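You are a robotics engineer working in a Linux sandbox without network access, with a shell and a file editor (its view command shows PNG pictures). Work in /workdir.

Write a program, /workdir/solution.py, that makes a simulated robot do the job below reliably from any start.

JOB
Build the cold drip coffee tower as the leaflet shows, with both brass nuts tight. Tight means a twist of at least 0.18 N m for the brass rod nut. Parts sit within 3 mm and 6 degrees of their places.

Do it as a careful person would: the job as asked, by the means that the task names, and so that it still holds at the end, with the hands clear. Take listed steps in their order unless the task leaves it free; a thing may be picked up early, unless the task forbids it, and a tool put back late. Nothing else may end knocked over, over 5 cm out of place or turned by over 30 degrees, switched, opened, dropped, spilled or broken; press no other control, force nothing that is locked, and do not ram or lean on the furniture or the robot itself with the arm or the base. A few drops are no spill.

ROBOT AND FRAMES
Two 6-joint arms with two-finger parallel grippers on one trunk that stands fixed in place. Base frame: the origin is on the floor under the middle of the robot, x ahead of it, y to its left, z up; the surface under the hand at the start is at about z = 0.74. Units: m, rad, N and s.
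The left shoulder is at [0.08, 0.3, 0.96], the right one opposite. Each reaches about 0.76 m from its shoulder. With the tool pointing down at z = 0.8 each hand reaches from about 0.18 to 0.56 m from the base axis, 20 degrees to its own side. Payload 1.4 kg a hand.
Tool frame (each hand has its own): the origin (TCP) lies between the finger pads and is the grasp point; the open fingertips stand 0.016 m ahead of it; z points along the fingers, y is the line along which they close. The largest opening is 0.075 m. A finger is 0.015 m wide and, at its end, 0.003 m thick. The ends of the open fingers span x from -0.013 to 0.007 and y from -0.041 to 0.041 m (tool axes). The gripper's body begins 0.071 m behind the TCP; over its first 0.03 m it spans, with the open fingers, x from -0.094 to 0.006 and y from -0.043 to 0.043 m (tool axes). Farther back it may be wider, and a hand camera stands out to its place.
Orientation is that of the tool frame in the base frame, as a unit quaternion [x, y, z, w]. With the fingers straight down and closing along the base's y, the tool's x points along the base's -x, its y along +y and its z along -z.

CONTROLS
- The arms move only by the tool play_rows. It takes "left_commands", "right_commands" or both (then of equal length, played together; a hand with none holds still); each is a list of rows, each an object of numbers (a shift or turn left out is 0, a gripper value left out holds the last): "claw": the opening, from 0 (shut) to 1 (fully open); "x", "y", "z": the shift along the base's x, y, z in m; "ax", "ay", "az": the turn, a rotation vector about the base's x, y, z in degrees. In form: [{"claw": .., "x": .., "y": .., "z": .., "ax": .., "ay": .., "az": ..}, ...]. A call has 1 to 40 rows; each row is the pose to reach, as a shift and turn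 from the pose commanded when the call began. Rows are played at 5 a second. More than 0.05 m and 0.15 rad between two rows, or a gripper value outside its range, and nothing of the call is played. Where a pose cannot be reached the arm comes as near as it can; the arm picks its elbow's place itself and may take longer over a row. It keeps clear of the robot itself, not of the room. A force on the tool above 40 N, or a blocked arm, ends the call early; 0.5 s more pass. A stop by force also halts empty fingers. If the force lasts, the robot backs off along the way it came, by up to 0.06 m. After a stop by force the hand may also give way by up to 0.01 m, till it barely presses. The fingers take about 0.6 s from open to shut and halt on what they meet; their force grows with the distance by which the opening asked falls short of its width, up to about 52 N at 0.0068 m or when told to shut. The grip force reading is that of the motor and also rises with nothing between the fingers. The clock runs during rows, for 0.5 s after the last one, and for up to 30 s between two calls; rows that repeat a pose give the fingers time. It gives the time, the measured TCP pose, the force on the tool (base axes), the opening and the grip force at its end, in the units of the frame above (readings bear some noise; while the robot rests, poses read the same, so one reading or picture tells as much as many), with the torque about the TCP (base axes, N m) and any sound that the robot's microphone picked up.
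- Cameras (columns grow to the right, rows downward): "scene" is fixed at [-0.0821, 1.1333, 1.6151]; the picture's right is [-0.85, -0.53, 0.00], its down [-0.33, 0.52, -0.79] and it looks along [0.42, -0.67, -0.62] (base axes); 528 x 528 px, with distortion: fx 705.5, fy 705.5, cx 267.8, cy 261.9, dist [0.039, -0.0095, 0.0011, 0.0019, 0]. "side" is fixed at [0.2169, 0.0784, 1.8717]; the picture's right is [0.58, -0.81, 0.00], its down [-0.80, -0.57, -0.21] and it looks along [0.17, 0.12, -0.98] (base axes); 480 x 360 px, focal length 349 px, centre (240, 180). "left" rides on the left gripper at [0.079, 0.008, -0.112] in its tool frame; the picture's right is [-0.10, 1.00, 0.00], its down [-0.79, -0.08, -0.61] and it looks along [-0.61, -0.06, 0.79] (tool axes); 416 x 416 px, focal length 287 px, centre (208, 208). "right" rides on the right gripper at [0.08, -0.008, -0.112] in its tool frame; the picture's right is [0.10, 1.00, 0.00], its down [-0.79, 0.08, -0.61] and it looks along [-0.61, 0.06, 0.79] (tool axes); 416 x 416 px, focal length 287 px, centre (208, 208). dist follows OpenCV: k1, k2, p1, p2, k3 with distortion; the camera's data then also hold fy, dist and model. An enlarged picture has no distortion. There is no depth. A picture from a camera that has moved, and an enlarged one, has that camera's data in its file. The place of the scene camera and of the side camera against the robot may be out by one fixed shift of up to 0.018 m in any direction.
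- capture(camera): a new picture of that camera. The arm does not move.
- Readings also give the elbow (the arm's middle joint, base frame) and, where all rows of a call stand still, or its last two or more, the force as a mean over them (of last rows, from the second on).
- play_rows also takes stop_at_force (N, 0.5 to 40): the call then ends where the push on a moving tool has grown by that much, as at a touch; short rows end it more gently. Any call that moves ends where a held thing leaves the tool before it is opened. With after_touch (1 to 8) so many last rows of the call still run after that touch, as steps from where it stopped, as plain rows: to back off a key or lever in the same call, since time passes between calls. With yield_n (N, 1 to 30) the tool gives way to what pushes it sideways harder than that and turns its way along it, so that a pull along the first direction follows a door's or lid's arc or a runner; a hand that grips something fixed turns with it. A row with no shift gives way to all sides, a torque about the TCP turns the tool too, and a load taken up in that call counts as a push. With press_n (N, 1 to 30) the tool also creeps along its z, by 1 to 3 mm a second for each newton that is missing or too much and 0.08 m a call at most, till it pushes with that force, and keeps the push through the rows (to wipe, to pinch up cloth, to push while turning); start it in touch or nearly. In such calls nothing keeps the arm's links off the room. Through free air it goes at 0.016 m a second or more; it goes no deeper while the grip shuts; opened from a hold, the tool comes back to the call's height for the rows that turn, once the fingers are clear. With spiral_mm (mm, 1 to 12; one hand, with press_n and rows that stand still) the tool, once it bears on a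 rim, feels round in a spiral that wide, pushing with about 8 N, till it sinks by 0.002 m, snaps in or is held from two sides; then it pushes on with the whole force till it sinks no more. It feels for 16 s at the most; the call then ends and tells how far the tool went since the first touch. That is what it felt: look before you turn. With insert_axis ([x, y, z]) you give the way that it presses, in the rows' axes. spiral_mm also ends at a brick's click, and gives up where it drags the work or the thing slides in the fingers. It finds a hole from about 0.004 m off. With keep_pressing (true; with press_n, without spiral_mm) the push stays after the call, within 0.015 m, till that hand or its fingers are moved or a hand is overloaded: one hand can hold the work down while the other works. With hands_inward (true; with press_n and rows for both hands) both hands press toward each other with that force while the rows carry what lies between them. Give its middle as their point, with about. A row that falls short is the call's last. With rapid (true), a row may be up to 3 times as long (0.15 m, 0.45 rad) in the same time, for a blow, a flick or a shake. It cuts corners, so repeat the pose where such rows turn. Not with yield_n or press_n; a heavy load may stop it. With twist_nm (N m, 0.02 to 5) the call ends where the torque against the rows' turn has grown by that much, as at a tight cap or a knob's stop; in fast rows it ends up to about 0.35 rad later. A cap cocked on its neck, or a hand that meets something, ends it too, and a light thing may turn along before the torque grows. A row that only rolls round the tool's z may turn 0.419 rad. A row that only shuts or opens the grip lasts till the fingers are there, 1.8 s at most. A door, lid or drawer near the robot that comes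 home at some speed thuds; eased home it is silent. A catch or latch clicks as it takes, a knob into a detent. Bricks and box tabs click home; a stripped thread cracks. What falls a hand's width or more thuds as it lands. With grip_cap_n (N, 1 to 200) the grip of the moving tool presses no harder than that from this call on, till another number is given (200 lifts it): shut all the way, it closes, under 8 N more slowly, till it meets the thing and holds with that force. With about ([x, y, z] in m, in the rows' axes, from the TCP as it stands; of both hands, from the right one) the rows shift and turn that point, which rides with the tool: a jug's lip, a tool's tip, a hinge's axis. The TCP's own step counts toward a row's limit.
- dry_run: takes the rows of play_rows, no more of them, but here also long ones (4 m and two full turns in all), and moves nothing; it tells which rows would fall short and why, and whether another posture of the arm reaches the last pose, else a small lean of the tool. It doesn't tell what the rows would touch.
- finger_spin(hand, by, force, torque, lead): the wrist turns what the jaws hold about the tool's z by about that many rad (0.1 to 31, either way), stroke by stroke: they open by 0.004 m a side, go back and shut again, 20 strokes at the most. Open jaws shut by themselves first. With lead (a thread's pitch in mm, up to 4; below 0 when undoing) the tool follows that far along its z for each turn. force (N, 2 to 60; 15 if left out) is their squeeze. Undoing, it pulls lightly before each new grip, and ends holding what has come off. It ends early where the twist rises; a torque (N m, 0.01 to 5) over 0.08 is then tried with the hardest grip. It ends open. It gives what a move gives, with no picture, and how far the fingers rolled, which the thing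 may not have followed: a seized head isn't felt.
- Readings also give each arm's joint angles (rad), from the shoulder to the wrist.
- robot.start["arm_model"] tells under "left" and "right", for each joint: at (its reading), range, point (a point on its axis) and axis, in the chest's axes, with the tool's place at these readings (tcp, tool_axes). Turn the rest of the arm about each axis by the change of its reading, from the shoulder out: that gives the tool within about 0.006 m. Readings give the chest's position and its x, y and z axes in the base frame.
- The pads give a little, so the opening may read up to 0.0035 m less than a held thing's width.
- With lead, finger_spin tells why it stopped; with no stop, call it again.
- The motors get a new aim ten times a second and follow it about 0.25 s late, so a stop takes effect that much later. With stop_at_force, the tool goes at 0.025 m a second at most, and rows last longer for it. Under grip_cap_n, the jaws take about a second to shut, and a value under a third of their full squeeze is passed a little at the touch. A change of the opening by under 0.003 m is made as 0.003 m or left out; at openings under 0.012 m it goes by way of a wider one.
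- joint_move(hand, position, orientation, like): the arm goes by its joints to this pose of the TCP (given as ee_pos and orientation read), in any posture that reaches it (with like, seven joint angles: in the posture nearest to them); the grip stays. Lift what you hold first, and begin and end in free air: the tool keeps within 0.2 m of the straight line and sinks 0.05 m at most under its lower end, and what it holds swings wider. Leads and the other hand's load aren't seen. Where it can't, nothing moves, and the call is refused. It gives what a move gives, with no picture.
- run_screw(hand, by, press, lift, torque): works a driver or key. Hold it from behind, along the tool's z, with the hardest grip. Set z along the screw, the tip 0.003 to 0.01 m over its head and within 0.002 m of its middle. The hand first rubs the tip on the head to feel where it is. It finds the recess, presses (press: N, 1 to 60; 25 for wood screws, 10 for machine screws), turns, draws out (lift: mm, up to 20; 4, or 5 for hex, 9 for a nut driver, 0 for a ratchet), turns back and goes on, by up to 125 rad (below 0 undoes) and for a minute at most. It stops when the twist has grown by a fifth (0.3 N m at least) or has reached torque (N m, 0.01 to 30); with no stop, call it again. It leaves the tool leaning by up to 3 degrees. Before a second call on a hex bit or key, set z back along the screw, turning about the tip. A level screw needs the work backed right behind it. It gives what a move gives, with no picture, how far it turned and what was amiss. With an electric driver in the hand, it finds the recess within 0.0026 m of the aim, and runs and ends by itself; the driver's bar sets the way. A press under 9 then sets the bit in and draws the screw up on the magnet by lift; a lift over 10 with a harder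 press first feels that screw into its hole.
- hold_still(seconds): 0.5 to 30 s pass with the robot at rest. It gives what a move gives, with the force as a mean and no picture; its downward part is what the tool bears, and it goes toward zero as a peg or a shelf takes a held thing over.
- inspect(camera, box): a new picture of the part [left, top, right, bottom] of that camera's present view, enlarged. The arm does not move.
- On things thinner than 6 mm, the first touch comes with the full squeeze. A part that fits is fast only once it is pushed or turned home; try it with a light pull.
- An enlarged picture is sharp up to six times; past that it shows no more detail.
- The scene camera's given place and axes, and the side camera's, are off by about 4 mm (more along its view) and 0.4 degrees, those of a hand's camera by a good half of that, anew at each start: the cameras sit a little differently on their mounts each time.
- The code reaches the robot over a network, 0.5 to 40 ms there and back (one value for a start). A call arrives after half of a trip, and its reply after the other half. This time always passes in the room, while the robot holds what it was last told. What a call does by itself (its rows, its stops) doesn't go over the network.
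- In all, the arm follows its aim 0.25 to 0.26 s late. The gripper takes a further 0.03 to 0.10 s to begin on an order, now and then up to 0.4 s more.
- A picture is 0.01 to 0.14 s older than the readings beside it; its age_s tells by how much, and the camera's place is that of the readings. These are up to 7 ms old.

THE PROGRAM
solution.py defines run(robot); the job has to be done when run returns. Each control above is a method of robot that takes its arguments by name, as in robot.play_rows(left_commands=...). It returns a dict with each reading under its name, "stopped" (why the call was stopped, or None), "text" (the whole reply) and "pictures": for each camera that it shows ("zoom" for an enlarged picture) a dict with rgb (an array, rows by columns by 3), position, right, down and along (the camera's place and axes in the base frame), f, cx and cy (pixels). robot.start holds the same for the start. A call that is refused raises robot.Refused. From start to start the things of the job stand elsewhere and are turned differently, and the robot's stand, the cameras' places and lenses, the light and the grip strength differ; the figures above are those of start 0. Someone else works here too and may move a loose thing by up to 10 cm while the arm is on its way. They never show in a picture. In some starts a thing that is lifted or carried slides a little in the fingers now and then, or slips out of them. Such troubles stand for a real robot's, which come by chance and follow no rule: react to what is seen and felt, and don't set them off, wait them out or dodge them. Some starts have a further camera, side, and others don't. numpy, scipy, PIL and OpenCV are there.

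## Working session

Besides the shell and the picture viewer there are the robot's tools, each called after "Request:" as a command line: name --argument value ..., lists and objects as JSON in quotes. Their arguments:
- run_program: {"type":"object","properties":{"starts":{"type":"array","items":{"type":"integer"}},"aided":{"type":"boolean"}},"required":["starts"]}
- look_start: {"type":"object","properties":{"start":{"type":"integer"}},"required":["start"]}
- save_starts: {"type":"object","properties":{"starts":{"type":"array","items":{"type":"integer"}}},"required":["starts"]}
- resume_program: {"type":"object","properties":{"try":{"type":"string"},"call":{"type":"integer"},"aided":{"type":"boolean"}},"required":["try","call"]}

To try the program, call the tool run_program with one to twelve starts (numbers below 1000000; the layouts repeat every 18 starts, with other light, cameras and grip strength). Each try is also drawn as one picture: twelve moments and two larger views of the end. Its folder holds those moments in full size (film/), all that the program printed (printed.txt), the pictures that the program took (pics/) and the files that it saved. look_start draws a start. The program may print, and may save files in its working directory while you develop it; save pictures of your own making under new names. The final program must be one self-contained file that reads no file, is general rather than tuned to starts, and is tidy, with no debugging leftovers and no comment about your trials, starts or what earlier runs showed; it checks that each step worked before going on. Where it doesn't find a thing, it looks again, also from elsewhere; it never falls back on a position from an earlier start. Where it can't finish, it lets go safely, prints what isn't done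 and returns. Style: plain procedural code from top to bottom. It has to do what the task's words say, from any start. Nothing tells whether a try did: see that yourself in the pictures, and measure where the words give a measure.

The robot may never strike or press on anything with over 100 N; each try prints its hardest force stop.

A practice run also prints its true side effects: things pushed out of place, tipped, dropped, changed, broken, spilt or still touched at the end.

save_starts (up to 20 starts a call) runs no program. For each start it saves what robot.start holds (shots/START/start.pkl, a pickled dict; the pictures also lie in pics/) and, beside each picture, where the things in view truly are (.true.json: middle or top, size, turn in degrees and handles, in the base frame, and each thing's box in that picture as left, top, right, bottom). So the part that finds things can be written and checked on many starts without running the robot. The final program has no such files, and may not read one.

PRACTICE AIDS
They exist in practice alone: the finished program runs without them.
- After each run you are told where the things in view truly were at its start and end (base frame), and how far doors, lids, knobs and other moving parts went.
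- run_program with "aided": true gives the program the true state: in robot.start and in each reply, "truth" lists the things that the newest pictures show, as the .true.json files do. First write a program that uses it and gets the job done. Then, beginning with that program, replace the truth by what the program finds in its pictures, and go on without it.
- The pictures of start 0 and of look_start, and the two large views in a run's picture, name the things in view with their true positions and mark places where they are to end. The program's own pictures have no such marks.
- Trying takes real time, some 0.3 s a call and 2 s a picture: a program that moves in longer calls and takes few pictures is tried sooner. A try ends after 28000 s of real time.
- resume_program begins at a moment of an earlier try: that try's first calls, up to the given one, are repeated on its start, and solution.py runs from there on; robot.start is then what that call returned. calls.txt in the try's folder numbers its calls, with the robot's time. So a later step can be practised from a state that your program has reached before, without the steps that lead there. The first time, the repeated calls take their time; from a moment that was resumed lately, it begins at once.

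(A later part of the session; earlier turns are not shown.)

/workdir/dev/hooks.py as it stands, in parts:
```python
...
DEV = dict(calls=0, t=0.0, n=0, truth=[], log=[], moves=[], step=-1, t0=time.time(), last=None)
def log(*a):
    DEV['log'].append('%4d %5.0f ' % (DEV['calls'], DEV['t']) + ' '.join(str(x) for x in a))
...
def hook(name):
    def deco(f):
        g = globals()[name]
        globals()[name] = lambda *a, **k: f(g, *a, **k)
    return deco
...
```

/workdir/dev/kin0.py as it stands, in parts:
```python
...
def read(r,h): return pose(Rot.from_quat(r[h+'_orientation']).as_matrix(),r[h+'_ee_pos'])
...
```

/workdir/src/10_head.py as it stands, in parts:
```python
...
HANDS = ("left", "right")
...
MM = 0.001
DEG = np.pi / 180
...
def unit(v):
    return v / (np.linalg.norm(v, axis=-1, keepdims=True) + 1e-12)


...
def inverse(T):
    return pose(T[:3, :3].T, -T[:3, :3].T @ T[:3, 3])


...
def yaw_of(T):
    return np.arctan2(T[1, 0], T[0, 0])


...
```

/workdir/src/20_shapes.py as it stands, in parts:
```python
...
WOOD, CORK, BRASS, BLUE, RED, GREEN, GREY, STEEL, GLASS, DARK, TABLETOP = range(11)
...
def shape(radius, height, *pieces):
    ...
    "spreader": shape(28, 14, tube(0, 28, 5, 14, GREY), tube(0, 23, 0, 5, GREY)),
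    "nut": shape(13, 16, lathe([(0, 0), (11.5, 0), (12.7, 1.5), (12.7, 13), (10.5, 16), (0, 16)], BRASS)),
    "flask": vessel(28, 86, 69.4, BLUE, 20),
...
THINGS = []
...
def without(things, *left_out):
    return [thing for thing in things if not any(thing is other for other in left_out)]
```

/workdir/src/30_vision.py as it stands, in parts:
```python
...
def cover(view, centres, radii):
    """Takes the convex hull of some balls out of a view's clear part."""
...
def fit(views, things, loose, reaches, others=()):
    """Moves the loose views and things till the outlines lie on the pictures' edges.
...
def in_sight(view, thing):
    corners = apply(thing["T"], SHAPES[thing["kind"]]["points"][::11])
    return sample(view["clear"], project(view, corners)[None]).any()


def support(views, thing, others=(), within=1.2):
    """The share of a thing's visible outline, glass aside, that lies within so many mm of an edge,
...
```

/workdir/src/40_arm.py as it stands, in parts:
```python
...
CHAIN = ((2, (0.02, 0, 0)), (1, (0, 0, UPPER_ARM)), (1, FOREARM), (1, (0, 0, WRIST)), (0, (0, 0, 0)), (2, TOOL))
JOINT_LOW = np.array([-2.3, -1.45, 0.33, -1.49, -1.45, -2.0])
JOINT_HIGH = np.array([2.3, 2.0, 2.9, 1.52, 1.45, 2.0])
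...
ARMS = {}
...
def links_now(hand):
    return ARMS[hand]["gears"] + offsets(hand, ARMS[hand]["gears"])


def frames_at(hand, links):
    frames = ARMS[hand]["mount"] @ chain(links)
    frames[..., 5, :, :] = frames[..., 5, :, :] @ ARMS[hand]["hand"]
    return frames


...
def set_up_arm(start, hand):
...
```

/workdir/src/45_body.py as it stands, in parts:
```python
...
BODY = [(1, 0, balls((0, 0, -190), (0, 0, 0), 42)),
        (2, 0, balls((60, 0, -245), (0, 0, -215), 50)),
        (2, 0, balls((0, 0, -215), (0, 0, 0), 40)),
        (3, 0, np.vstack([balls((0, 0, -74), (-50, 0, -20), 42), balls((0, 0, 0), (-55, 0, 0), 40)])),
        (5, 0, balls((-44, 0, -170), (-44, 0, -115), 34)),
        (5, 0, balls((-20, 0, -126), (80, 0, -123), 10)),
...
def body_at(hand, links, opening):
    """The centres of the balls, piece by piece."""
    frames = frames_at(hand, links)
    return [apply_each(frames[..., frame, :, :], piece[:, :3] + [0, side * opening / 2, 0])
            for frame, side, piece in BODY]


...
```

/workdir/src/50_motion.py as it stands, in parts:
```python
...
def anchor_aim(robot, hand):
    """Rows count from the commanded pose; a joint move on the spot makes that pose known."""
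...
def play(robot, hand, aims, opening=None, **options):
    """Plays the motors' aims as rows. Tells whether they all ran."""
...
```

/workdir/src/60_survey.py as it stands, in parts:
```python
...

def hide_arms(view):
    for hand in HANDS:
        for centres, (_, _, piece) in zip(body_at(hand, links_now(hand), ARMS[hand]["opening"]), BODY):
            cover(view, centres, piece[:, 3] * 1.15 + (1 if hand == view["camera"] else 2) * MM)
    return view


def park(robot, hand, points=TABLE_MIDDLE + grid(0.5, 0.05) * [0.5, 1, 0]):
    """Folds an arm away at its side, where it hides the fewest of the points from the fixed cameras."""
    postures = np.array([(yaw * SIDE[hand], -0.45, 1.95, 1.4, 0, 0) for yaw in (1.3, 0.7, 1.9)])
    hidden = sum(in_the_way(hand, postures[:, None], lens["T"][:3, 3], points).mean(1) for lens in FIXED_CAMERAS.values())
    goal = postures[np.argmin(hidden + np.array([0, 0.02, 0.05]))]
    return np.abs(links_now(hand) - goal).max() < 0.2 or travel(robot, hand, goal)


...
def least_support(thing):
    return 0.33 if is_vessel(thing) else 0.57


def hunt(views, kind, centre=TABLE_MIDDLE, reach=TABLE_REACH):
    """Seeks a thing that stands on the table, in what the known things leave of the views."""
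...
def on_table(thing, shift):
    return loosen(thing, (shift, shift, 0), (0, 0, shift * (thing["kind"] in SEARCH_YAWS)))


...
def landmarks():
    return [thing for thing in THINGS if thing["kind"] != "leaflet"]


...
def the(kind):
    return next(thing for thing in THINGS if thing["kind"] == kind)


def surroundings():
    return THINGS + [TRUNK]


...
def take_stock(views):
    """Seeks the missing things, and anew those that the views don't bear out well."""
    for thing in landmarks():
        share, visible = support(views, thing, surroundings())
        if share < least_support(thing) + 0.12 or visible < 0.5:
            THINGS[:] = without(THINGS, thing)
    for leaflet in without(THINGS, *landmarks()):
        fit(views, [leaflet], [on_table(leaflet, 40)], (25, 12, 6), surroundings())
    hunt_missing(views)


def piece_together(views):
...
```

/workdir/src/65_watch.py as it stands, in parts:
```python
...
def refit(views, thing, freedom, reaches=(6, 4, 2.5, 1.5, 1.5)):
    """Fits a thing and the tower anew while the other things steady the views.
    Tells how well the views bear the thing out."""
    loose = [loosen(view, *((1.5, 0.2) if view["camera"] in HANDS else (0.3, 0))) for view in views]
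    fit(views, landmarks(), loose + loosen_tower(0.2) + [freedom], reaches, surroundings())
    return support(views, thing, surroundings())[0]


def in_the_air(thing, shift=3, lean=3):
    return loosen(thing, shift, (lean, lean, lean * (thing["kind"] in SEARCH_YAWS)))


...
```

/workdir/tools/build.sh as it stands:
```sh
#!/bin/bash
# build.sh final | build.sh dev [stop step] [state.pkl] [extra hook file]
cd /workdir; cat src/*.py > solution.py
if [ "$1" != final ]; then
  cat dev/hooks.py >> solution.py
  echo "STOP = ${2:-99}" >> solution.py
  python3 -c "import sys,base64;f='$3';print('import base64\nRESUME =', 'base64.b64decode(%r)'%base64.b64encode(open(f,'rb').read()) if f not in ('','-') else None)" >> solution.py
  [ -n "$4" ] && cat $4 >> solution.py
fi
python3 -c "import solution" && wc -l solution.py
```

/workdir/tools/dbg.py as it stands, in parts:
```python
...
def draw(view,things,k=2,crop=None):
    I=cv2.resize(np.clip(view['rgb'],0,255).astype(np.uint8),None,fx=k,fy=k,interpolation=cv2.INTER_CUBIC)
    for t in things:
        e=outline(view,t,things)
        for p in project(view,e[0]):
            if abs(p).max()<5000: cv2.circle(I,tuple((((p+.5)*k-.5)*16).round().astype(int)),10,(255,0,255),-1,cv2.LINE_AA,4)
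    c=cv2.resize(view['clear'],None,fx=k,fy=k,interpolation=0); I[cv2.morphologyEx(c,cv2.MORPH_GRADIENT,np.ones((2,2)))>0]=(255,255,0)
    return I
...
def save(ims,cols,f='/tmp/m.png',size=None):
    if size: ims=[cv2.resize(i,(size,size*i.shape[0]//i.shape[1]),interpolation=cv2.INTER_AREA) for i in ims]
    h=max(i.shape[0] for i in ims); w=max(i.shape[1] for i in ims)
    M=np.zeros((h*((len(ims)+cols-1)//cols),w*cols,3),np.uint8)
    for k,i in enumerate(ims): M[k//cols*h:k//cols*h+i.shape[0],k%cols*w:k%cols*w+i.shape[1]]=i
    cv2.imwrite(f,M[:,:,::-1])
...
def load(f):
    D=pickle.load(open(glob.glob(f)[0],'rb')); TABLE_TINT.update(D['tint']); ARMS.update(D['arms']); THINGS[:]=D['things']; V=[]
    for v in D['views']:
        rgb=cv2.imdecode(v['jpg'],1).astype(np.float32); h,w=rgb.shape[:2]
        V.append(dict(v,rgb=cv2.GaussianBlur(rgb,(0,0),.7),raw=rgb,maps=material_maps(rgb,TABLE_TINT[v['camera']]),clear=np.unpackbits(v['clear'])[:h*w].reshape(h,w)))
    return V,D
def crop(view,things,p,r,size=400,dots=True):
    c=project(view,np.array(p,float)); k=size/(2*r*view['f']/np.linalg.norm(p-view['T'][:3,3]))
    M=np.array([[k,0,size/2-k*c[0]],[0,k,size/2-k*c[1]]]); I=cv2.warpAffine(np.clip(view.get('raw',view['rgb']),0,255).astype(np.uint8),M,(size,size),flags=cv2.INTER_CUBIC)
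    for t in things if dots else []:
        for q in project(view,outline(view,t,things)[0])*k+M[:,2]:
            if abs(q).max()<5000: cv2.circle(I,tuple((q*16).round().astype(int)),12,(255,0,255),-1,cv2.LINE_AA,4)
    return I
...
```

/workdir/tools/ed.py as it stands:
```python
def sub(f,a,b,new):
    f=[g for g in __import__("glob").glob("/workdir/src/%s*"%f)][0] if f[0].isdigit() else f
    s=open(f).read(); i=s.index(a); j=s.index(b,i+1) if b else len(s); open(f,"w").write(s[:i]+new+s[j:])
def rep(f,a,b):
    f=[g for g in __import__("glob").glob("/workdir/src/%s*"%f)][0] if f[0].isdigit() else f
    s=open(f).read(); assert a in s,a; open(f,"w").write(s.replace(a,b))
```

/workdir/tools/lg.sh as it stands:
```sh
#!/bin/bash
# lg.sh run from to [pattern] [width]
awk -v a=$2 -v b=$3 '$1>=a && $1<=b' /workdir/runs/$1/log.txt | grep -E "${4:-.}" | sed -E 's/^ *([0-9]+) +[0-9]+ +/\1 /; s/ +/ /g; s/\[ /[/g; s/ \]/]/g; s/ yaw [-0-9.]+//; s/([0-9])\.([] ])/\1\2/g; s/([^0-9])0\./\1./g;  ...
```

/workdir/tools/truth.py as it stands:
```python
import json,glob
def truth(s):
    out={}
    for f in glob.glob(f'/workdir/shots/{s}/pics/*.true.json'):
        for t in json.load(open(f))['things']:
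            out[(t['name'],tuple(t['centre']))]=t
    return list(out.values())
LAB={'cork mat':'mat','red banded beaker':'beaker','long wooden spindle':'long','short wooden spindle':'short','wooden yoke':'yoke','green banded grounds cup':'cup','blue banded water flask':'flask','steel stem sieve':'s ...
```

Request:
resume_program --try "010_start3" --call 635 --aided true

```text
start 3: the program ran to its end; ended at 1311 s after 235 calls; force stops 0; side effects: none; picture: runs/013_start3/film.png
truly, at the start (base frame, m): cork mat middle [0.624, 0.123, 0.744], turned -88.0 degrees; red banded beaker middle [0.555, -0.117, 0.772], turned 150.0 degrees; long wooden spindle middle [0.454, 0.241, 0.784], turned -79.0 degrees; short wooden spindle middle [0.401, 0.461, 0.771], turned 68.0 degrees; wooden yoke middle [0.509, 0.368, 0.745], turned -74.0 degrees; long wooden spindle middle [0.697, -0.167, 0.784], turned 13.0 degrees; short wooden spindle middle [0.411, -0.2, 0.771], turned -1.0 degrees; wooden yoke middle [0.33, -0.095, 0.745], turned -101.0 degrees; green banded grounds cup middle [0.342, 0.372, 0.768], turned -73.0 degrees; blue banded water flask middle [0.393, 0.165, 0.783], turned -7.0 degrees; steel stem sieve middle [0.596, 0.0, 0.761], turned -147.0 degrees; white drip spreader middle [0.489, -0.314, 0.747], turned 163.0 degrees; blue drip valve middle [0.601, -0.234, 0.792], turned 171.0 degrees; wooden flask lid middle [0.618, 0.261, 0.747], turned -86.0 degrees; brass rod nut middle [0.629, 0.361, 0.748], turned 172.0 degrees; brass rod nut middle [0.413, 0.103, 0.748], turned 173.0 degrees
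truly, at the end (base frame, m): cork mat middle [0.471, 0.116, 0.764], turned -58.0 degrees; red banded beaker middle [0.475, 0.113, 0.801], turned 166.0 degrees; long wooden spindle middle [0.445, 0.18, 0.804], turned -54.0 degrees; short wooden spindle middle [0.444, 0.18, 0.889], turned 51.0 degrees; wooden yoke middle [0.471, 0.115, 0.925], turned -67.0 degrees; long wooden spindle middle [0.498, 0.051, 0.804], turned 60.0 degrees; short wooden spindle middle [0.498, 0.051, 0.889], turned 58.0 degrees; wooden yoke middle [0.472, 0.116, 0.853], turned -67.0 degrees; green banded grounds cup middle [0.472, 0.115, 0.87], turned -112.0 degrees; blue banded water flask middle [0.371, 0.157, 0.783], turned -11.0 degrees; steel stem sieve middle [0.473, 0.115, 0.867], turned -158.0 degrees; white drip spreader middle [0.473, 0.114, 0.899], turned -112.0 degrees; blue drip valve middle [0.601, -0.234, 0.792], turned 171.0 degrees; wooden flask lid middle [0.618, 0.261, 0.747], turned -86.0 degrees; brass rod nut middle [0.664, 0.188, 0.753], turned -124.0 degrees; brass rod nut middle [0.409, 0.101, 0.748], turned 173.0 degrees
step 11  870  1311 end real 2090
```

```bash
cd /workdir && tools/lg.sh 013_start3 650 1100 . 120 | sed 's/short //; s/, /,/g' | grep -v opening
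```

```text
650 pick T
654 refit nut .97 [68.6 -.4 218.5] lean [-1.4 0] moved [.6 -1.2 -.5 1.3 .4 0] le .97/.6 [.9 -.2 -.2]
657 poise 3 [.9 .1 0 -.7 -.1 .4] h 6.9
659 refit nut .72 [70.6 -.9 208.5] lean [1.9 .8] moved [-.4 .6 1.7 -1.1 .3 -0] le 1.00/.6 [.3 -1 .1] ri .00/.2 [.1 -.9 -
662 poise 3 [-.2 0 0 .1 0 .1] h 7.1
663 NUT above ([.504,.185,.954],3,94.0) ([.505,.111,.925],0,-90.0)
665 dip F 2 9.6 dq [0 17 0 0 0 0] lag [-6 47 2 3 -7 8]
666 NUT dipped ([.504,.185,.948],3,94.0) ([.505,.111,.925],0,-90.0)
666 range [0 0 0 0 0 0 0 0 0 0 0 0 0 0 1 1 1 1 1 1 1 1 1 1 1 1 1 1 1 1 1 1 1 1 1 1 1] [22 19 16 12 8 4 -1 -1 -2 3 9 11 1
667 PULL 2.548207629273991
668 NUT pulled ([.504,.185,.949],3,94.0) ([.505,.111,.925],0,-90.0)
670 dip F 2 9.7 dq [0 6 0 -1 -1 0] lag [-5 48 3 4 -7 5]
671 turn -15 [5 3 2 10 -4 10] [1.6 -3.1 .8 .2] .07 20.7
672 PULL 3.5631850407252807
673 NUT pulled ([.507,.182,.951],3,79.0) ([.505,.111,.925],0,-90.0)
675 dip F 2 9.6 dq [1 7 4 0 0 0] lag [9 47 -1 16 3 16]
676 turn -35 [2 -13 22 222 4 6] [54.6 -6.4 .1 .1] .03 20.7
677 PULL -3.46216235997443
678 NUT pulled ([.561,.18,.943],13,59.0) ([.505,.111,.925],0,-90.0)
679 dip T 1 .1 dq [0 2 20 -6 0 0] lag [-4 29 -20 -2 -5 12]
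680 turn -60 [5 -5 -119 620 4 227] [88.2 -7.7 -50.6 10.8] .07 21.0
681 PULL 9.103153607912917
682 NUT pulled ([.604,.177,.905],23,47.0) ([.505,.111,.925],0,-90.0)
682 dip T 0 -31.9 dq [0 0 0 0 0 0] lag [-2 -40 -21 14 -4 11]
684 SOUND thud
684 TEXT heard: thud
687 NUT stroke0 ([.413,.103,.748],0,173.0) ([.493,.114,.925],1,-81.0)
689 turn -20 [4 -9 -12 24 -5 6] [1.2 -2.8 -48.2 0] .05 41.4
694 turn -20 [0 -15 -12 20 -8 3] [.9 -1.2 -50.6 .1] .03 41.7
699 turn -20 [1 -12 -20 24 -10 8] [-.6 -2 -51.9 .3] .06 .1
704 turn -20 [2 -5 -34 32 -10 6] [-2.1 -2.3 -53.1 .1] .06 .1
708 NUT stroke4 ([.413,.103,.748],0,173.0) ([.487,.1,.932],5,-75.0)
710 turn -20 [0 -13 -14 19 -10 4] [-.3 -1.7 -51.9 .1] .04 3.5
715 turn -20 [2 -7 -27 24 -10 6] [-2.3 -2.1 -53.2 .2] .07 6.2
720 turn -20 [-1 -14 -22 22 -14 4] [-1.8 -1.7 -55.1 .2] .05 6.6
725 turn -20 [2 -9 -24 27 -11 10] [-1.1 -2.4 -53.7 .3] .07 14.4
729 NUT stroke8 ([.413,.103,.748],0,173.0) ([.487,.097,.933],6,-74.0)
731 turn -20 [2 -11 -22 24 -11 8] [-1.5 -2.6 -54.5 .2] .02 3.9
736 turn -20 [1 -12 -18 22 -7 6] [-.8 -1.7 -54.9 .2] .09 5.4
741 turn -20 [1 -13 -22 20 -7 10] [-2.3 -1.2 -56.4 .4] .05 2.8
746 turn -20 [2 -12 -24 23 -5 11] [-2.2 -1.4 -57.2 .4] .07 5.9
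750 NUT stroke12 ([.413,.103,.748],0,173.0) ([.485,.096,.933],7,-72.0)
752 turn -20 [1 -16 -18 15 -7 8] [-2.6 -1.1 -57.6 .3] .04 .0
757 turn -20 [3 -14 -22 19 -7 11] [-2.9 -2 -58.2 .3] .05 11.1
762 turn -20 [2 -10 -21 19 -8 10] [-2.4 -1.8 -56.7 .3] .07 7.9
767 turn -20 [3 -12 -20 26 -9 10] [-.8 -2.6 -57.6 .3] .03 3.3
771 NUT stroke16 ([.413,.103,.748],0,173.0) ([.484,.093,.934],7,-70.0)
773 turn -20 [3 -15 -18 19 -7 11] [-1.9 -2.4 -58.7 .3] .09 2.6
777 NUT stroke17 ([.412,.102,.748],0,173.0) ([.483,.094,.934],7,-70.0)
779 turn -20 [3 -11 -17 21 -11 6] [-1.1 -3 -57.2 .1] .05 .0
783 NUT stroke18 ([.412,.102,.748],0,173.0) ([.483,.094,.934],7,-69.0)
785 turn -20 [1 -10 -12 16 -11 6] [-.6 -2.2 -55.9 .2] .02 .1
789 NUT stroke19 ([.411,.102,.748],0,173.0) ([.475,.113,.926],2,-69.0)
791 turn -20 [2 -14 -20 18 -8 8] [-2.6 -1.7 -60.3 .3] .04 7.6
795 NUT stroke20 ([.411,.102,.748],0,173.0) ([.475,.111,.927],2,-69.0)
797 turn -20 [2 -9 -22 25 -11 8] [-1 -2.5 -58.5 .2] .04 .1
801 NUT stroke21 ([.411,.102,.748],0,173.0) ([.475,.11,.928],2,-68.0)
803 turn -20 [1 -14 -15 20 -10 10] [-.8 -2 -59.6 .4] -.02 41.4
807 NUT stroke22 ([.41,.101,.748],0,173.0) ([.472,.115,.925],2,-68.0)
809 turn -20 [2 -9 -21 13 -10 8] [-3.6 -1.9 -59.2 .3] .07 36.1
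813 NUT stroke23 ([.409,.101,.748],0,173.0) ([.474,.111,.927],3,-68.0)
815 turn -20 [-2 -15 -17 18 -10 10] [-1.6 -.5 -61.7 .6] .07 .1
819 NUT down ([.409,.101,.748],0,173.0) ([.471,.115,.925],0,-67.0)
821 turn 18 [4 -21 -10 18 -1 7] [-1 -1.9 -62.1 .1] .1 19.9
822 NUT tight ([.409,.101,.748],0,173.0) ([.471,.115,.925],0,-67.0)
823 turn 15 [-1 -23 -10 12 -10 5] [-2.3 -1.1 -63 0] .0 19.8
824 NUT tight ([.409,.101,.748],0,173.0) ([.471,.115,.925],0,-67.0)
825 turn 12 [-3 -23 -8 14 -8 3] [-.7 .2 -62.1 .1] .04 20.5
826 NUT tight ([.409,.101,.748],0,173.0) ([.471,.115,.925],0,-67.0)
827 turn 10 [-1 -18 -17 13 -9 3] [-3.6 -.8 -62.9 -0] .02 19.8
828 NUT tight ([.409,.101,.748],0,173.0) ([.471,.115,.925],0,-67.0)
829 turn 7 [5 -20 -13 16 -6 10] [-2.4 -2.9 -62.5 .1] .04 19.6
830 NUT tight ([.409,.101,.748],0,173.0) ([.471,.115,.925],0,-67.0)
831 turn 5 [-1 -24 -10 13 -5 6] [-1.7 -.3 -63.6 .2] .05 20.5
832 NUT tight ([.409,.101,.748],0,173.0) ([.471,.115,.925],0,-67.0)
833 turn 2 [4 -17 -17 19 -4 10] [-2.5 -2.1 -62.2 .2] .03 20.2
834 NUT tight ([.409,.101,.748],0,173.0) ([.471,.115,.925],0,-67.0)
835 turn 0 [3 -24 -8 16 -6 7] [-1 -2.4 -62.7 0] .06 20.5
836 NUT tight ([.409,.101,.748],0,173.0) ([.471,.115,.925],0,-67.0)
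837 turn -2 [7 -7 -26 21 -5 7] [-4 -3.4 -60.6 -.1] .06 20.1
838 NUT tight ([.409,.101,.748],0,173.0) ([.471,.115,.925],0,-67.0)
839 turn -5 [6 -17 -15 12 -7 8] [-3.6 -3.4 -61.8 -0] .07 20.1
840 NUT tight ([.409,.101,.748],0,173.0) ([.471,.115,.925],0,-67.0)
841 turn -7 [5 -20 -16 12 -6 10] [-3.9 -2.9 -63.6 .1] .06 19.9
842 NUT tight ([.409,.101,.748],0,173.0) ([.471,.115,.925],0,-67.0)
843 turn -10 [4 -18 -13 19 -1 9] [-1 -1.8 -62.1 .2] .05 20.4
844 NUT tight ([.409,.101,.748],0,173.0) ([.471,.115,.925],0,-67.0)
845 turn -12 [0 -11 -20 13 -10 3] [-3.3 -1 -60.5 .1] .06 20.0
846 NUT tight ([.409,.101,.748],0,173.0) ([.471,.115,.925],0,-67.0)
847 turn -15 [2 -16 -14 11 -7 8] [-2.8 -1.6 -61.3 .2] .07 19.4
848 NUT tight ([.409,.101,.748],0,173.0) ([.471,.115,.925],0,-67.0)
849 turn -18 [2 -22 -12 14 -7 7] [-2 -1.8 -63.6 .2] .04 20.2
850 NUT tight ([.409,.101,.748],0,173.0) ([.471,.115,.925],0,-67.0)
851 turn -20 [2 -10 -12 10 -5 6] [-1.9 -1.3 -58.2 .2] -.01 20.2
852 NUT tight ([.409,.101,.748],0,173.0) ([.471,.115,.925],0,-67.0)
853 turn -22 [0 -11 -14 13 -8 10] [-1.8 -1.3 -59 .4] .04 20.5
854 NUT tight ([.409,.101,.748],0,173.0) ([.471,.115,.925],0,-67.0)
855 turn -25 [2 -11 -14 15 -8 11] [-1.4 -1.8 -59.1 .4] .07 20.0
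856 NUT tight ([.409,.101,.748],0,173.0) ([.471,.115,.925],0,-67.0)
857 turn -28 [1 -16 -6 11 -9 6] [-.1 -1.5 -59 .3] .06 20.0
858 NUT tight ([.409,.101,.748],0,173.0) ([.471,.115,.925],0,-67.0)
859 turn -30 [0 -15 -6 11 -11 8] [-.3 -1.7 -58.6 .4] .06 19.9
860 NUT tight ([.409,.101,.748],0,173.0) ([.471,.115,.925],0,-67.0)
861 turn -32 [-1 -18 -3 11 -14 6] [.4 -1.9 -59.1 .4] .05 19.9
862 NUT tight ([.409,.101,.748],0,173.0) ([.471,.115,.925],0,-67.0)
863 turn -35 [19 -12 7 3 -15 9] [-1.2 -11.1 -54 -.6] .08 20.0
864 NUT tight ([.409,.101,.748],0,173.0) ([.471,.115,.925],0,-67.0)
865 turn -38 [1 -19 -6 45 -15 8] [7.3 -3.6 -60.9 .4] .04 20.1
866 NUT tight ([.409,.101,.748],0,173.0) ([.471,.115,.925],0,-67.0)
867 turn -40 [0 -4 -5 100 -15 13] [21.4 -4.7 -54.8 .7] .05 20.5
868 NUT tight ([.409,.101,.748],0,173.0) ([.471,.115,.925],0,-67.0)
870 end real 2090
```

```bash
cd /workdir && cat > /tmp/a.py <<'EOF'
exec(open('/workdir/tools/dbg.py').read())
ims=[]
for f in ('runs/013_start3/v0654_nut.pkl','runs/013_start3/v0659_nut.pkl'):
    V,D=load(f); t=[x for x in THINGS if x['kind']=='nut' and x['T'][2,3]>.9][0]
    print(refit(V,t,in_the_air(t)), (inverse(the('base')['T'])@t['T'])[:3,3]*1e3, [ (v['camera'],unit(t['T'][:3,3]-v['T'][:3,3])) for v in V], ARMS['left']['grip'][:3,3]*1e3)
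    for v in V: ims.append(crop(v,THINGS,t['T'][:3,3],.04,400))
save(ims,3)
EOF
python3 /tmp/a.py;  tools/lg.sh 013_start3 635 660 . 200
```

```text
0.9655172413645131 [ 68.59  -0.35 218.53] [('left', array([ 0.21, -0.88, -0.42]))] [ 5.55  0.   18.18]
0.7073170731630642 [ 70.2   -1.23 208.43] [('left', array([ 0.24, -0.89, -0.38])), ('right', array([ 0.79,  0.56, -0.24]))] [ 4.8   0.21 19.37]
635 ==== STEP 11 ('nut', 1, 190, 200, 200) real 0
635 plan nut [631.8 365.2 740] ('left', 'tilt 36', T) 1.2s
640 refit nut .76 [253.1 -123.8 0] lean [0 0] moved [-.2 .4 0 0 0 0] le .83/1.0 [.6 -.1 -.7] sc .68/.8 [.1 .1 -0]
642 refit nut .98 [254.2 -124.7 0] lean [0 0] moved [.9 1.1 0 0 0 0] le .98/1.0 [-.7 -.5 .2]
644 poise 2 [-.1 -.5 0 .2 .1 .2] h 5.5
648 dip T 4 -1.3 dq [1 12 0 0 3 0] lag [-5 34 4 5 -11 -4]
649 opening (0, 25) .0244 20.5
650 pick T
654 refit nut .97 [68.6 -.4 218.5] lean [-1.4 0] moved [.6 -1.2 -.5 1.3 .4 0] le .97/.6 [.9 -.2 -.2]
657 poise 3 [.9 .1 0 -.7 -.1 .4] h 6.9
659 refit nut .72 [70.6 -.9 208.5] lean [1.9 .8] moved [-.4 .6 1.7 -1.1 .3 -0] le 1.00/.6 [.3 -1 .1] ri .00/.2 [.1 -.9 -1.9]
```

View /tmp/m.png

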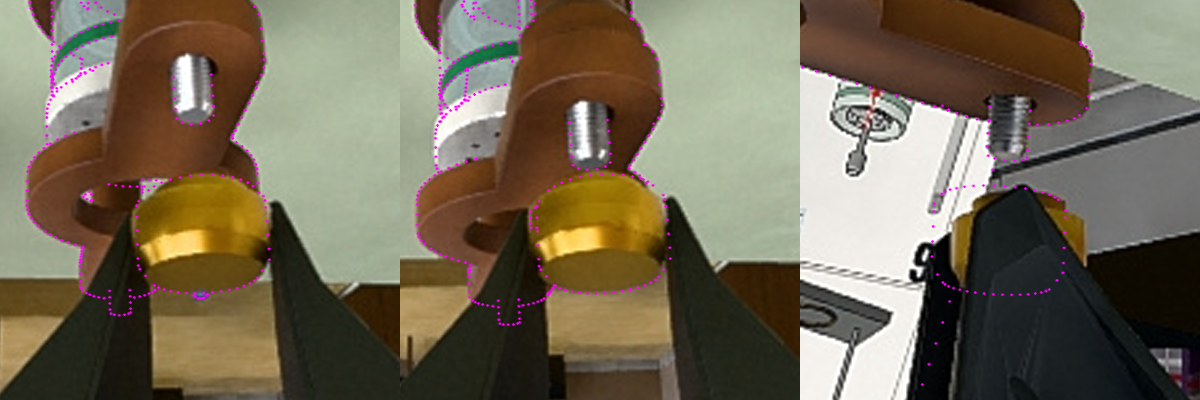

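```bash
cd /workdir && ls runs/012_start3/pics | tail -8 | tr '\n' ' '; cat > /tmp/a.py <<'EOF'
import cv2,glob,numpy as np,json
fs=sorted(glob.glob('/workdir/runs/012_start3/pics/*zoom*.png'))
ims=[cv2.resize(cv2.imread(f)[128:288,128:288],None,fx=3,fy=3,interpolation=cv2.INTER_CUBIC) for f in (fs[-14],fs[-1])]
cv2.imwrite('/tmp/m.png',np.hstack(ims)); print(cv2.imread(fs[-1]).shape)
EOF
python3 /tmp/a.py
```

```text
807_zoom.json 807_zoom.png 815_zoom.json 815_zoom.png 824_zoom.json 824_zoom.png 832_zoom.json 832_zoom.png (416, 416, 3)
```

View /tmp/m.png

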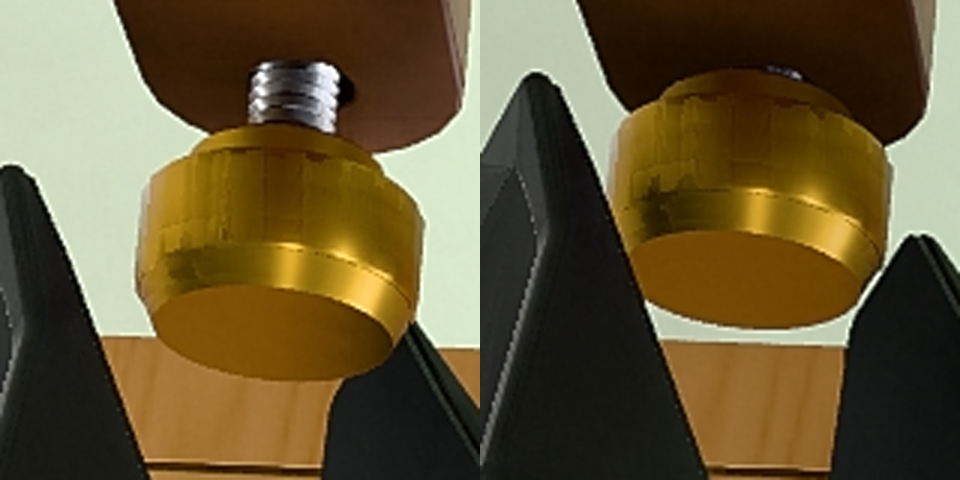

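```bash
cd /workdir && grep -n "poise 24" runs/011_start2/log.txt | cut -c1-150; cat > /tmp/a.py <<'EOF'
exec(open('/workdir/tools/dbg.py').read())
np.set_printoptions(precision=0)
M=pickle.load(open('runs/011_start2/moves.pkl','rb')); a=pickle.load(open('runs/011_start2/state00.pkl','rb'))[0]; ARMS.update(a)
c=int([l for l in open('runs/011_start2/log.txt') if 'poise 24' in l][0].split()[0])
I=lambda x:(x*1e3).round().astype(int)
for m in M:
    if c-30<m['call']<c-10 and m['hand']=='left': print(m['call'],len(m['path']),'want',I(m['path'][-1]-m['q0']),'got',I(m['q1']-m['q0']),'lag',I(m['lag']),I(frames_at('left',m['q1'])[5,:3,3]))
print(I(m['q1']))
EOF
python3 /tmp/a.py
```

```text
128: 459   610  poise 24 [-22.   28.4   0.    3.5   2.9   0.1] h -10.5
130: 486   645  poise 24 [-34.2  39.    0.    2.6   2.1   0.1] h -8.2
132: 513   679  poise 24 [-65.7  80.5   0.    7.5   6.4   0.3] h 3.5
133: 537   714  poise 24 [-36.3  46.1  -0.    1.7   1.1  -0.2] h 0.0
430 1 want [  -1   80 -117   20   -1    0] got [  -1   81 -140   21    0    0] lag [-6 13 25  5 -8 -8] [ 437 -147  788]
431 1 want [ 0 -1 23 -1  0  0] got [  1  -1  73 -17   0   0] lag [ -7  -3 -48  19  -7  -8] [ 430 -137  768]
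432 1 want [  0 -26   0   0   0   0] got [  1  -6 -27  11   0   0] lag [ -7 -23  29  -5  -8  -8] [ 433 -140  779]
436 1 want [   0   62 -144  114    6  -11] got [  0  39 -22  75   3 -18] lag [ -6  37 -40  44  12  -1] [ 420 -125  761]
437 1 want [  0 -39   0   0   0   0] got [  0 -69  90 -24   1   0] lag [ -5  17 -88  30   8  -1] [ 418 -124  774]
438 1 want [  0 -15   0   0   0   0] got [ 0 -5 53 -7  0  0] lag [ -5 -13 -51  13   8  -1] [ 411 -116  762]
439 1 want [  0 -37   0   0   0   0] got [  0 -25  39  -4   0   0] lag [ -5 -25 -37   9   8  -1] [ 409 -112  765]
440 1 want [  0 -32   0   0   0   0] got [  1 -22  22   4   0   1] lag [ -6 -24 -20   2   8  -2] [ 408 -110  771]
441 1 want [  0 -21   0   0   0   0] got [ 0 -5  1  7  0 -1] lag [ -6 -30   1  -3   8  -1] [ 407 -110  773]
442 1 want [  0 -17   0   0   0   0] got [  1 -27  30   2   0   1] lag [ -6  -5 -28   2   9  -2] [ 405 -107  779]
443 3 want [   0  176 -357   60    3    6] got [  -1  130 -189   26    9    6] lag [ -5  60 -86  40   2   8] [ 414 -120  761]
444 1 want [  0 -40   0   0   0   0] got [  0 -53  49  -1   0   0] lag [ -5  -1 -47   7   2   8] [ 413 -119  776]
445 1 want [  0 -12   0   0   0   0] got [ -1 -17  31  -2   0   0] lag [ -4  -9 -29   8   2   8] [ 410 -117  776]
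446 1 want [  0 -11   0   0   0   0] got [ 0 -2 28  2  0  0] lag [ -4 -23 -26   3   2   8] [ 406 -111  770]
447 1 want [  0 -24   0   0   0   0] got [ 1 -7 25  5  0  0] lag [ -5 -31 -23  -1   2   8] [ 402 -106  767]
448 1 want [  0 -30   0   0   0   0] got [  2 -31  43   0   0   2] lag [ -7 -12 -41   3   2   6] [ 400 -101  772]
[-872 1422  315 1342 -138 -539]
```

```bash
cd /workdir && cat > /tmp/a.py <<'EOF'
exec(open('/workdir/tools/dbg.py').read())
X=[]
for f in glob.glob('runs/01[01]*/moves.pkl'):
    for m in pickle.load(open(f,'rb')):
        if m['free']: X.append((m['q1'][2]+m['lag'][2],m['q1'][2],m['path'][-1][2],m['call']*('start2' in f)))
X=np.array(X); k=X[:,0]<.8
print((X[k][np.argsort(X[k,0])][::5]*[1e3,1e3,1e3,1]).round().astype(int).tolist())
EOF
python3 /tmp/a.py; sed -n 120,128p runs/011_start2/log.txt | cut -c1-150; python3 -c "
import pickle;S=pickle.load(open('/workdir/shots/2/start.pkl','rb'));print(S['arm_model']['left'])"
```

```text
[[322, 437, 309, 507], [322, 432, 260, 527], [322, 392, 314, 517], [322, 246, 295, 465], [323, 408, 240, 443], [325, 315, 323, 540], [364, 411, 362, 431], [365, 453, 363, 437], [394, 397, 392, 519], [410, 460, 408, 419], [423, 452, 421, 537], [434, 497, 432, 528], [455, 506, 453, 438], [480, 493, 488, 0], [499, 498, 497, 529], [508, 529, 506, 509], [523, 587, 521, 470], [543, 568, 541, 499], [553, 584, 551, 456], [570, 594, 568, 500], [596, 638, 594, 492], [609, 585, 607, 502], [619, 628, 617, 481], [640, 654, 638, 493], [647, 655, 645, 474], [691, 719, 715, 0], [751, 738, 738, 0], [757, 778, 755, 402], [768, 778, 766, 411], [791, 808, 786, 267]]
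 390   517  refit yoke 0.97 [ -1.3  -0.3 202.6] lean [1.2 0.2] yaw -0.2 moved [-0.2 -0.5 -0.3 -0.6 -0.2 -0.3] le 1.00/0.8 [ 0.6 -1.6  0.2] ri 0.87/0.7
 392   520  dip True 2 -0.8 dq [-2 20  4 -2  0  0] lag [ 3 32  2  8 -9  8]
 392   520 TRIAL yoke [ 0.6 -1.1] True [-0.3 -2.  -7.8] surprise [ 0.  -0.5 -0.3]
 400   534  refit yoke 0.99 [-259.    63.8   36.1] lean [-0.4 -0.9] yaw 38.8 moved [-0.8  0.4 -0.1  1.1  1.6 -0.2] le 1.00/0.7 [ 0.9 -0.6  0.2] sc 1.0
 413   553  poise 13 [ 0.2  1.8  0.  -0.3 -0.3 -0.1] h 7.6
 416   553  refit yoke 0.99 [-261.3   67.5   21.2] lean [2.7 4.3] yaw 37.9 moved [ 0.4 -2.3 -1.4 -1.8 -3.6 -0.3] le 0.97/0.7 [ 0.8 -2.6 -1.1] sc 1.00/
 432   575  poise 16 [-0.5  2.4  0.   0.3  0.3  0.1] h 3.6
 435   575  refit yoke 0.96 [-255.1   70.4   18.9] lean [1.7 2. ] yaw 37.9 moved [-0.8  2.1  0.3 -1.6 -2.1 -0.6] le 0.94/0.7 [-0.3 -0.3 -1.7] sc 0.97/
 459   610  poise 24 [-22.   28.4   0.    3.5   2.9   0.1] h -10.5
{'at': [0.00681, 0.11798, 0.0, 1.76226, 1.24477, 1.57307, -0.00436], 'range': [[-2.58309, 3.01942], [-1.53589, 2.05949], [0.0, 0.0], [0.03491, 3.05433], [-1.53589, 1.53589], [0.03491, 3.10669], [-2.05949, 2.05949]], 'point': [[0.06, 0.3, -0.0409], [0.08, 0.2998, 0.0], [0.08, 0.2998, 0.0], [0.1111, 0.2996, 0.2622], [0.3627, 0.2979, 0.2447], [0.4034, 0.2977, 0.1714], [0.3645, 0.298, 0.1354]], 'axis': [[0.0, 0.0, -1.0], [0.0067, 1.0, 0.0], [0.0, 0.0, 0.0], [0.0067, 1.0, 0.0], [0.0067, 1.0, 0.0], [0.9998, -0.0067, 0.0166], [-0.0166, -0.0022, 0.9999]], 'slides': [False, False, False, False, False, False, False], 'tcp': [0.3227, 0.2988, 0.0037], 'tool_axes': [[-0.9998, 0.011, -0.0166], [0.011, 0.9999, 0.0024], [0.0166, 0.0022, -0.9999]]}
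```

```bash
cd /workdir && cat > dev/x_elbow.py <<'EOF'
@hook('survey')
def _(g, robot):
    for h in HANDS: set_up_arm(robot.start, h)
    hand = 'left'; arm = ARMS[hand]; anchor_aim(robot, hand); I = lambda x: (x * 1e3).round().astype(int)
    play(robot, hand, [np.array([0, -.2, 1.5, .8, 0, 0]), np.array([0, .5, 1., .5, 0, 0])])
    for e in (.9, .7, .6, .5, .45, .4, .36, .33):
        q = np.array([0, 1.25 - e / 2, e, .3, 0, 0]); out = []
        for d in (.08, -.06, .08, -.06):
            ok = play(robot, hand, [q + np.eye(6)[2] * d] * 3 + [q + np.eye(6)[2] * d * k for k in (.7, .4, .2, .1, 0, 0, 0)])
            out.append((ok, I(arm['aim'] - arm['gears'])[1:4].tolist()))
        log(e, *out)
    log(DEV['last']['text'][:300])
    raise SystemExit
EOF
tools/build.sh dev 12 - dev/x_elbow.py
```

```text
1832 solution.py
```

Request:
run_program --starts '[2]' --aided true

```text
start 2: the program ran to its end; ended at 86 s after 34 calls; force stops 0; side effects: none; picture: runs/014_start2/film.png
truly, at the start (base frame, m): cork mat middle [0.32, 0.029, 0.744], turned 141.0 degrees; red banded beaker middle [0.32, 0.21, 0.772], turned 98.0 degrees; long wooden spindle middle [0.297, 0.455, 0.784], turned -95.0 degrees; short wooden spindle middle [0.495, 0.295, 0.771], turned -33.0 degrees; wooden yoke middle [0.47, 0.52, 0.745], turned 80.0 degrees; long wooden spindle middle [0.61, -0.096, 0.784], turned -26.0 degrees; short wooden spindle middle [0.612, -0.001, 0.771], turned -150.0 degrees; wooden yoke middle [0.435, -0.147, 0.745], turned -51.0 degrees; green banded grounds cup middle [0.419, 0.377, 0.768], turned -87.0 degrees; blue banded water flask middle [0.659, 0.56, 0.783], turned 123.0 degrees; steel stem sieve middle [0.373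, 0.109, 0.761], turned 12.0 degrees; white drip spreader middle [0.718, -0.174, 0.747], turned 78.0 degrees; blue drip valve middle [0.613, -0.309, 0.792], turned 167.0 degrees; wooden flask lid middle [0.347, 0.55, 0.747], turned -160.0 degrees; brass rod nut middle [0.65, 0.206, 0.748], turned 54.0 degrees; brass rod nut middle [0.515, 0.348, 0.748], turned -58.0 degrees
truly, at the end (base frame, m): cork mat middle [0.32, 0.029, 0.744], turned 141.0 degrees; red banded beaker middle [0.32, 0.21, 0.772], turned 98.0 degrees; long wooden spindle middle [0.297, 0.455, 0.784], turned -95.0 degrees; short wooden spindle middle [0.495, 0.295, 0.771], turned -33.0 degrees; wooden yoke middle [0.47, 0.52, 0.745], turned 80.0 degrees; long wooden spindle middle [0.61, -0.096, 0.784], turned -26.0 degrees; short wooden spindle middle [0.612, -0.001, 0.771], turned -150.0 degrees; wooden yoke middle [0.435, -0.147, 0.745], turned -51.0 degrees; green banded grounds cup middle [0.419, 0.377, 0.768], turned -87.0 degrees; blue banded water flask middle [0.659, 0.56, 0.783], turned 123.0 degrees; steel stem sieve middle [0.373, 0.109, 0.761], turned 12.0 degrees; white drip spreader middle [0.718, -0.174, 0.747], turned 78.0 degrees; blue drip valve middle [0.613, -0.309, 0.792], turned 167.0 degrees; wooden flask lid middle [0.347, 0.55, 0.747], turned -160.0 degrees; brass rod nut middle [0.65, 0.206, 0.748], turned 54.0 degrees; brass rod nut middle [0.515, 0.348, 0.748], turned -58.0 degrees
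step -1   34    86 end real 64
```

```bash
cd /workdir && cat runs/014_start2/log.txt | cut -c1-200 | head -14
```

```text
   6    15 0.9 (True, [24, -6, -26]) (True, [24, 8, -8]) (True, [22, -13, -8]) (True, [21, 11, -5])
  10    25 0.7 (True, [15, 9, 2]) (True, [15, -4, 1]) (True, [15, 11, 3]) (True, [14, 0, -1])
  14    35 0.6 (True, [21, -31, 5]) (True, [13, 10, 0]) (True, [11, -6, -3]) (True, [5, -29, 3])
  18    45 0.5 (True, [28, -4, 10]) (True, [16, -10, 2]) (True, [16, -25, 8]) (True, [12, 21, 6])
  22    55 0.45 (True, [-3, 39, -4]) (True, [-33, 30, -29]) (True, [-18, -40, 10]) (True, [-5, -29, 20])
  26    65 0.4 (True, [26, -4, 17]) (True, [0, 35, -6]) (True, [-2, 26, -8]) (True, [1, -46, 25])
  30    76 0.36 (True, [-2, 1, -11]) (True, [-5, -44, 13]) (True, [3, 45, -9]) (True, [4, -35, 5])
  34    86 0.33 (True, [-23, 87, -34]) (True, [5, 21, -4]) (True, [26, -44, 35]) (True, [24, 8, 17])
  34    86 t: 85.5
left_ee_pos: [0.7752, 0.2985, 1.1253]
left_orientation: [-0.001, 0.741, -0.003, 0.672]
left_force: [-5.9, 0.5, 0.3]
left_mean force: [-5.22, 0.27, 0.68]
left_torque: [-0.01, -0.13, -0.02]
```

```bash
cd /workdir
cat > /tmp/e.py <<'EOF'
exec(open('/workdir/tools/ed.py').read())
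rep('20','[(0, 0), (11.5, 0), (12.7, 1.5), (12.7, 13), (10.5, 16), (0, 16)]','[(0, 0), (9, 0), (9, 4), (12.5, 4), (12.5, 13), (10.5, 16), (0, 16)]')
rep('40','JOINT_LOW = np.array([-2.3, -1.45, 0.33,','# The elbow is kept well short of straight, where the arm is too unsteady for fine work.\nJOINT_LOW = np.array([-2.3, -1.45, 0.52,')
sub('60','def hide_arms','def park','''def hide_arms(view):
    """Takes the arms out of a view's clear part. Round the fingers, what is plainly too bright or colourful stays."""
    fingers = dict(view, clear=np.ones_like(view["clear"]))
    for hand in HANDS:
        for centres, (_, side, piece) in zip(body_at(hand, links_now(hand), ARMS[hand]["opening"]), BODY):
            cover(fingers if side else view, centres, piece[:, 3] * 1.15 + (1 if hand == view["camera"] else 2) * MM)
    if "maps" in view:
        plain = (view["rgb"].max(2) > 130) | (sum(view["maps"][m] for m in (WOOD, CORK, BRASS, BLUE)) > 0.6)
        fingers["clear"] |= cv2.erode(plain.astype(np.uint8), np.ones((5, 5)))
    view["clear"] &= fingers["clear"]
    return view


''')
rep('60','''        fit(views, [leaflet], [on_table(leaflet, 40)], (25, 12, 6), surroundings())
''','''        fit(views, [leaflet], [on_table(leaflet, 40)], (25, 12, 6), surroundings())
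        if support(views, leaflet, surroundings(), 5)[0] < least_support(leaflet):
            THINGS[:] = landmarks()
''')
EOF
python3 /tmp/e.py; cat > /tmp/a.py <<'EOF'
exec(open('/workdir/tools/dbg.py').read())
ims=[]
for f in ('runs/013_start3/v0654_nut.pkl','runs/013_start3/v0659_nut.pkl','runs/012_start3/v0654_nut.pkl','runs/012_start3/v0659_nut.pkl','runs/010_start3/v0658_nut.pkl','runs/010_start3/v0664_nut.pkl'):
    V,D=load(f); t=[x for x in THINGS if x['kind']=='nut' and x['T'][2,3]>.9][0]
    for v in V: v['clear'][3:-3,3:-3]=1; hide_arms(v)
    print('%.2f'%refit(V,t,in_the_air(t)), (inverse(the('base')['T'])@t['T'])[:3,3]*1e3, [ (v['camera'],np.round(support([v],t,surroundings()),2)) for v in V])
    for v in V[1:]: v['raw']=v['raw']*(.6+.4*v['clear'][...,None])+(1-v['clear'][...,None])*[0,0,60]; ims.append(crop(v,THINGS,t['T'][:3,3],.03,280))
save(ims,5)
EOF
python3 /tmp/a.py; python3 tools/surveytest.py 011_start10
```

```text
0.90 [ 72.16   0.4  219.3 ] [('left', array([0.9 , 0.89]))]
0.89 [ 73.73  -0.14 208.77] [('left', array([0.87, 0.87])), ('right', array([1. , 0.2]))]
0.95 [ 68.21   3.61 219.17] [('left', array([0.95, 0.78])), ('right', array([0.94, 0.35]))]
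0.95 [ 70.46   0.85 207.03] [('left', array([0.95, 0.76])), ('right', array([0.94, 0.33]))]
0.98 [ 72.29   5.9  221.08] [('left', array([0.98, 0.8 ])), ('right', array([1.  , 0.39]))]
0.94 [ 70.17   3.57 206.78] [('left', array([0.9 , 0.78])), ('right', array([1. , 0.4]))]
011_start10 was miss [] bad [] yaw [90.2]
   18 of 18 miss ['base'] bad [] yaw [] 60s leaf 0.55 spre 0.70
```

View /tmp/m.png

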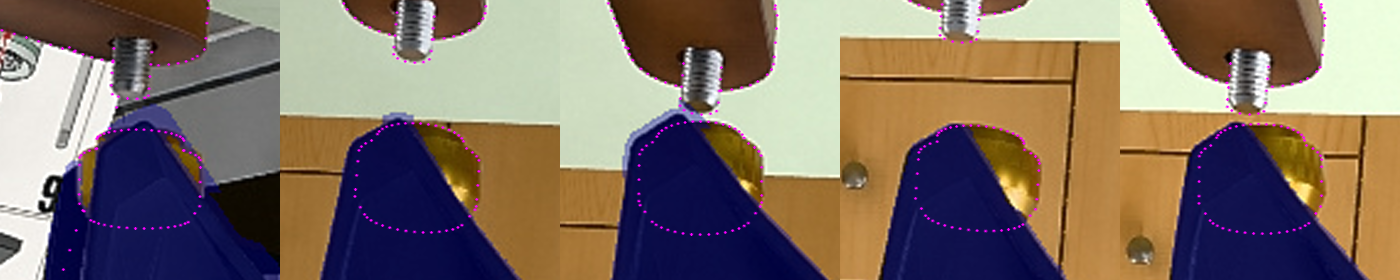

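```bash
cd /workdir && cat > /tmp/a.py <<'EOF'
__name__='x'
exec(open('/workdir/tools/surveytest.py').read())
V,D=load('runs/011_start10/v*_survey.pkl')
base=the('base'); print(base['T'][:2,3])
THINGS[:]=without(landmarks(),base)
for W in (V[:1],V[:18],V):
    THINGS[:]=landmarks()
    L=hunt(W,'leaflet'); print(len(W),L and (L['T'][:2,3],yaw_of(L['T'])/DEG,support(W,L,surroundings(),5)))
    if L: THINGS.append(L)
    B=hunt(W,'base'); print('  ',B and B['T'][:2,3],support(W,base,surroundings()),support(W,base,(),1.8))
save([draw(v,THINGS+[base],400/v['rgb'].shape[1]) for v in V[:18] if in_sight(v,base)][:8],4)
EOF
python3 /tmp/a.py
```

```text
[0.45 0.06]
1 (array([ 0.82, -0.07]), np.float64(-44.65288639798823), (np.float64(0.5826771653522916), np.float64(0.8300653594771242)))
   None (np.float64(0.6447999999993427), np.float64(1.0)) (np.float64(0.6495999999993378), np.float64(1.0))
18 (array([0.57, 0.11]), np.float64(-11.910558937201342), (np.float64(0.8193900474067922), np.float64(6.008150226570463)))
   [0.45 0.06] (np.float64(0.6153788407029689), np.float64(8.40433496729561)) (np.float64(0.6204382475962127), np.float64(8.427437277526634))
24 (array([0.57, 0.11]), np.float64(-11.80261364341838), (np.float64(0.8124108276778773), np.float64(7.806093841967608)))
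   [0.45 0.06] (np.float64(0.6785223650095549), np.float64(10.989243227870285)) (np.float64(0.6979270792806073), np.float64(11.907140042503732))
```

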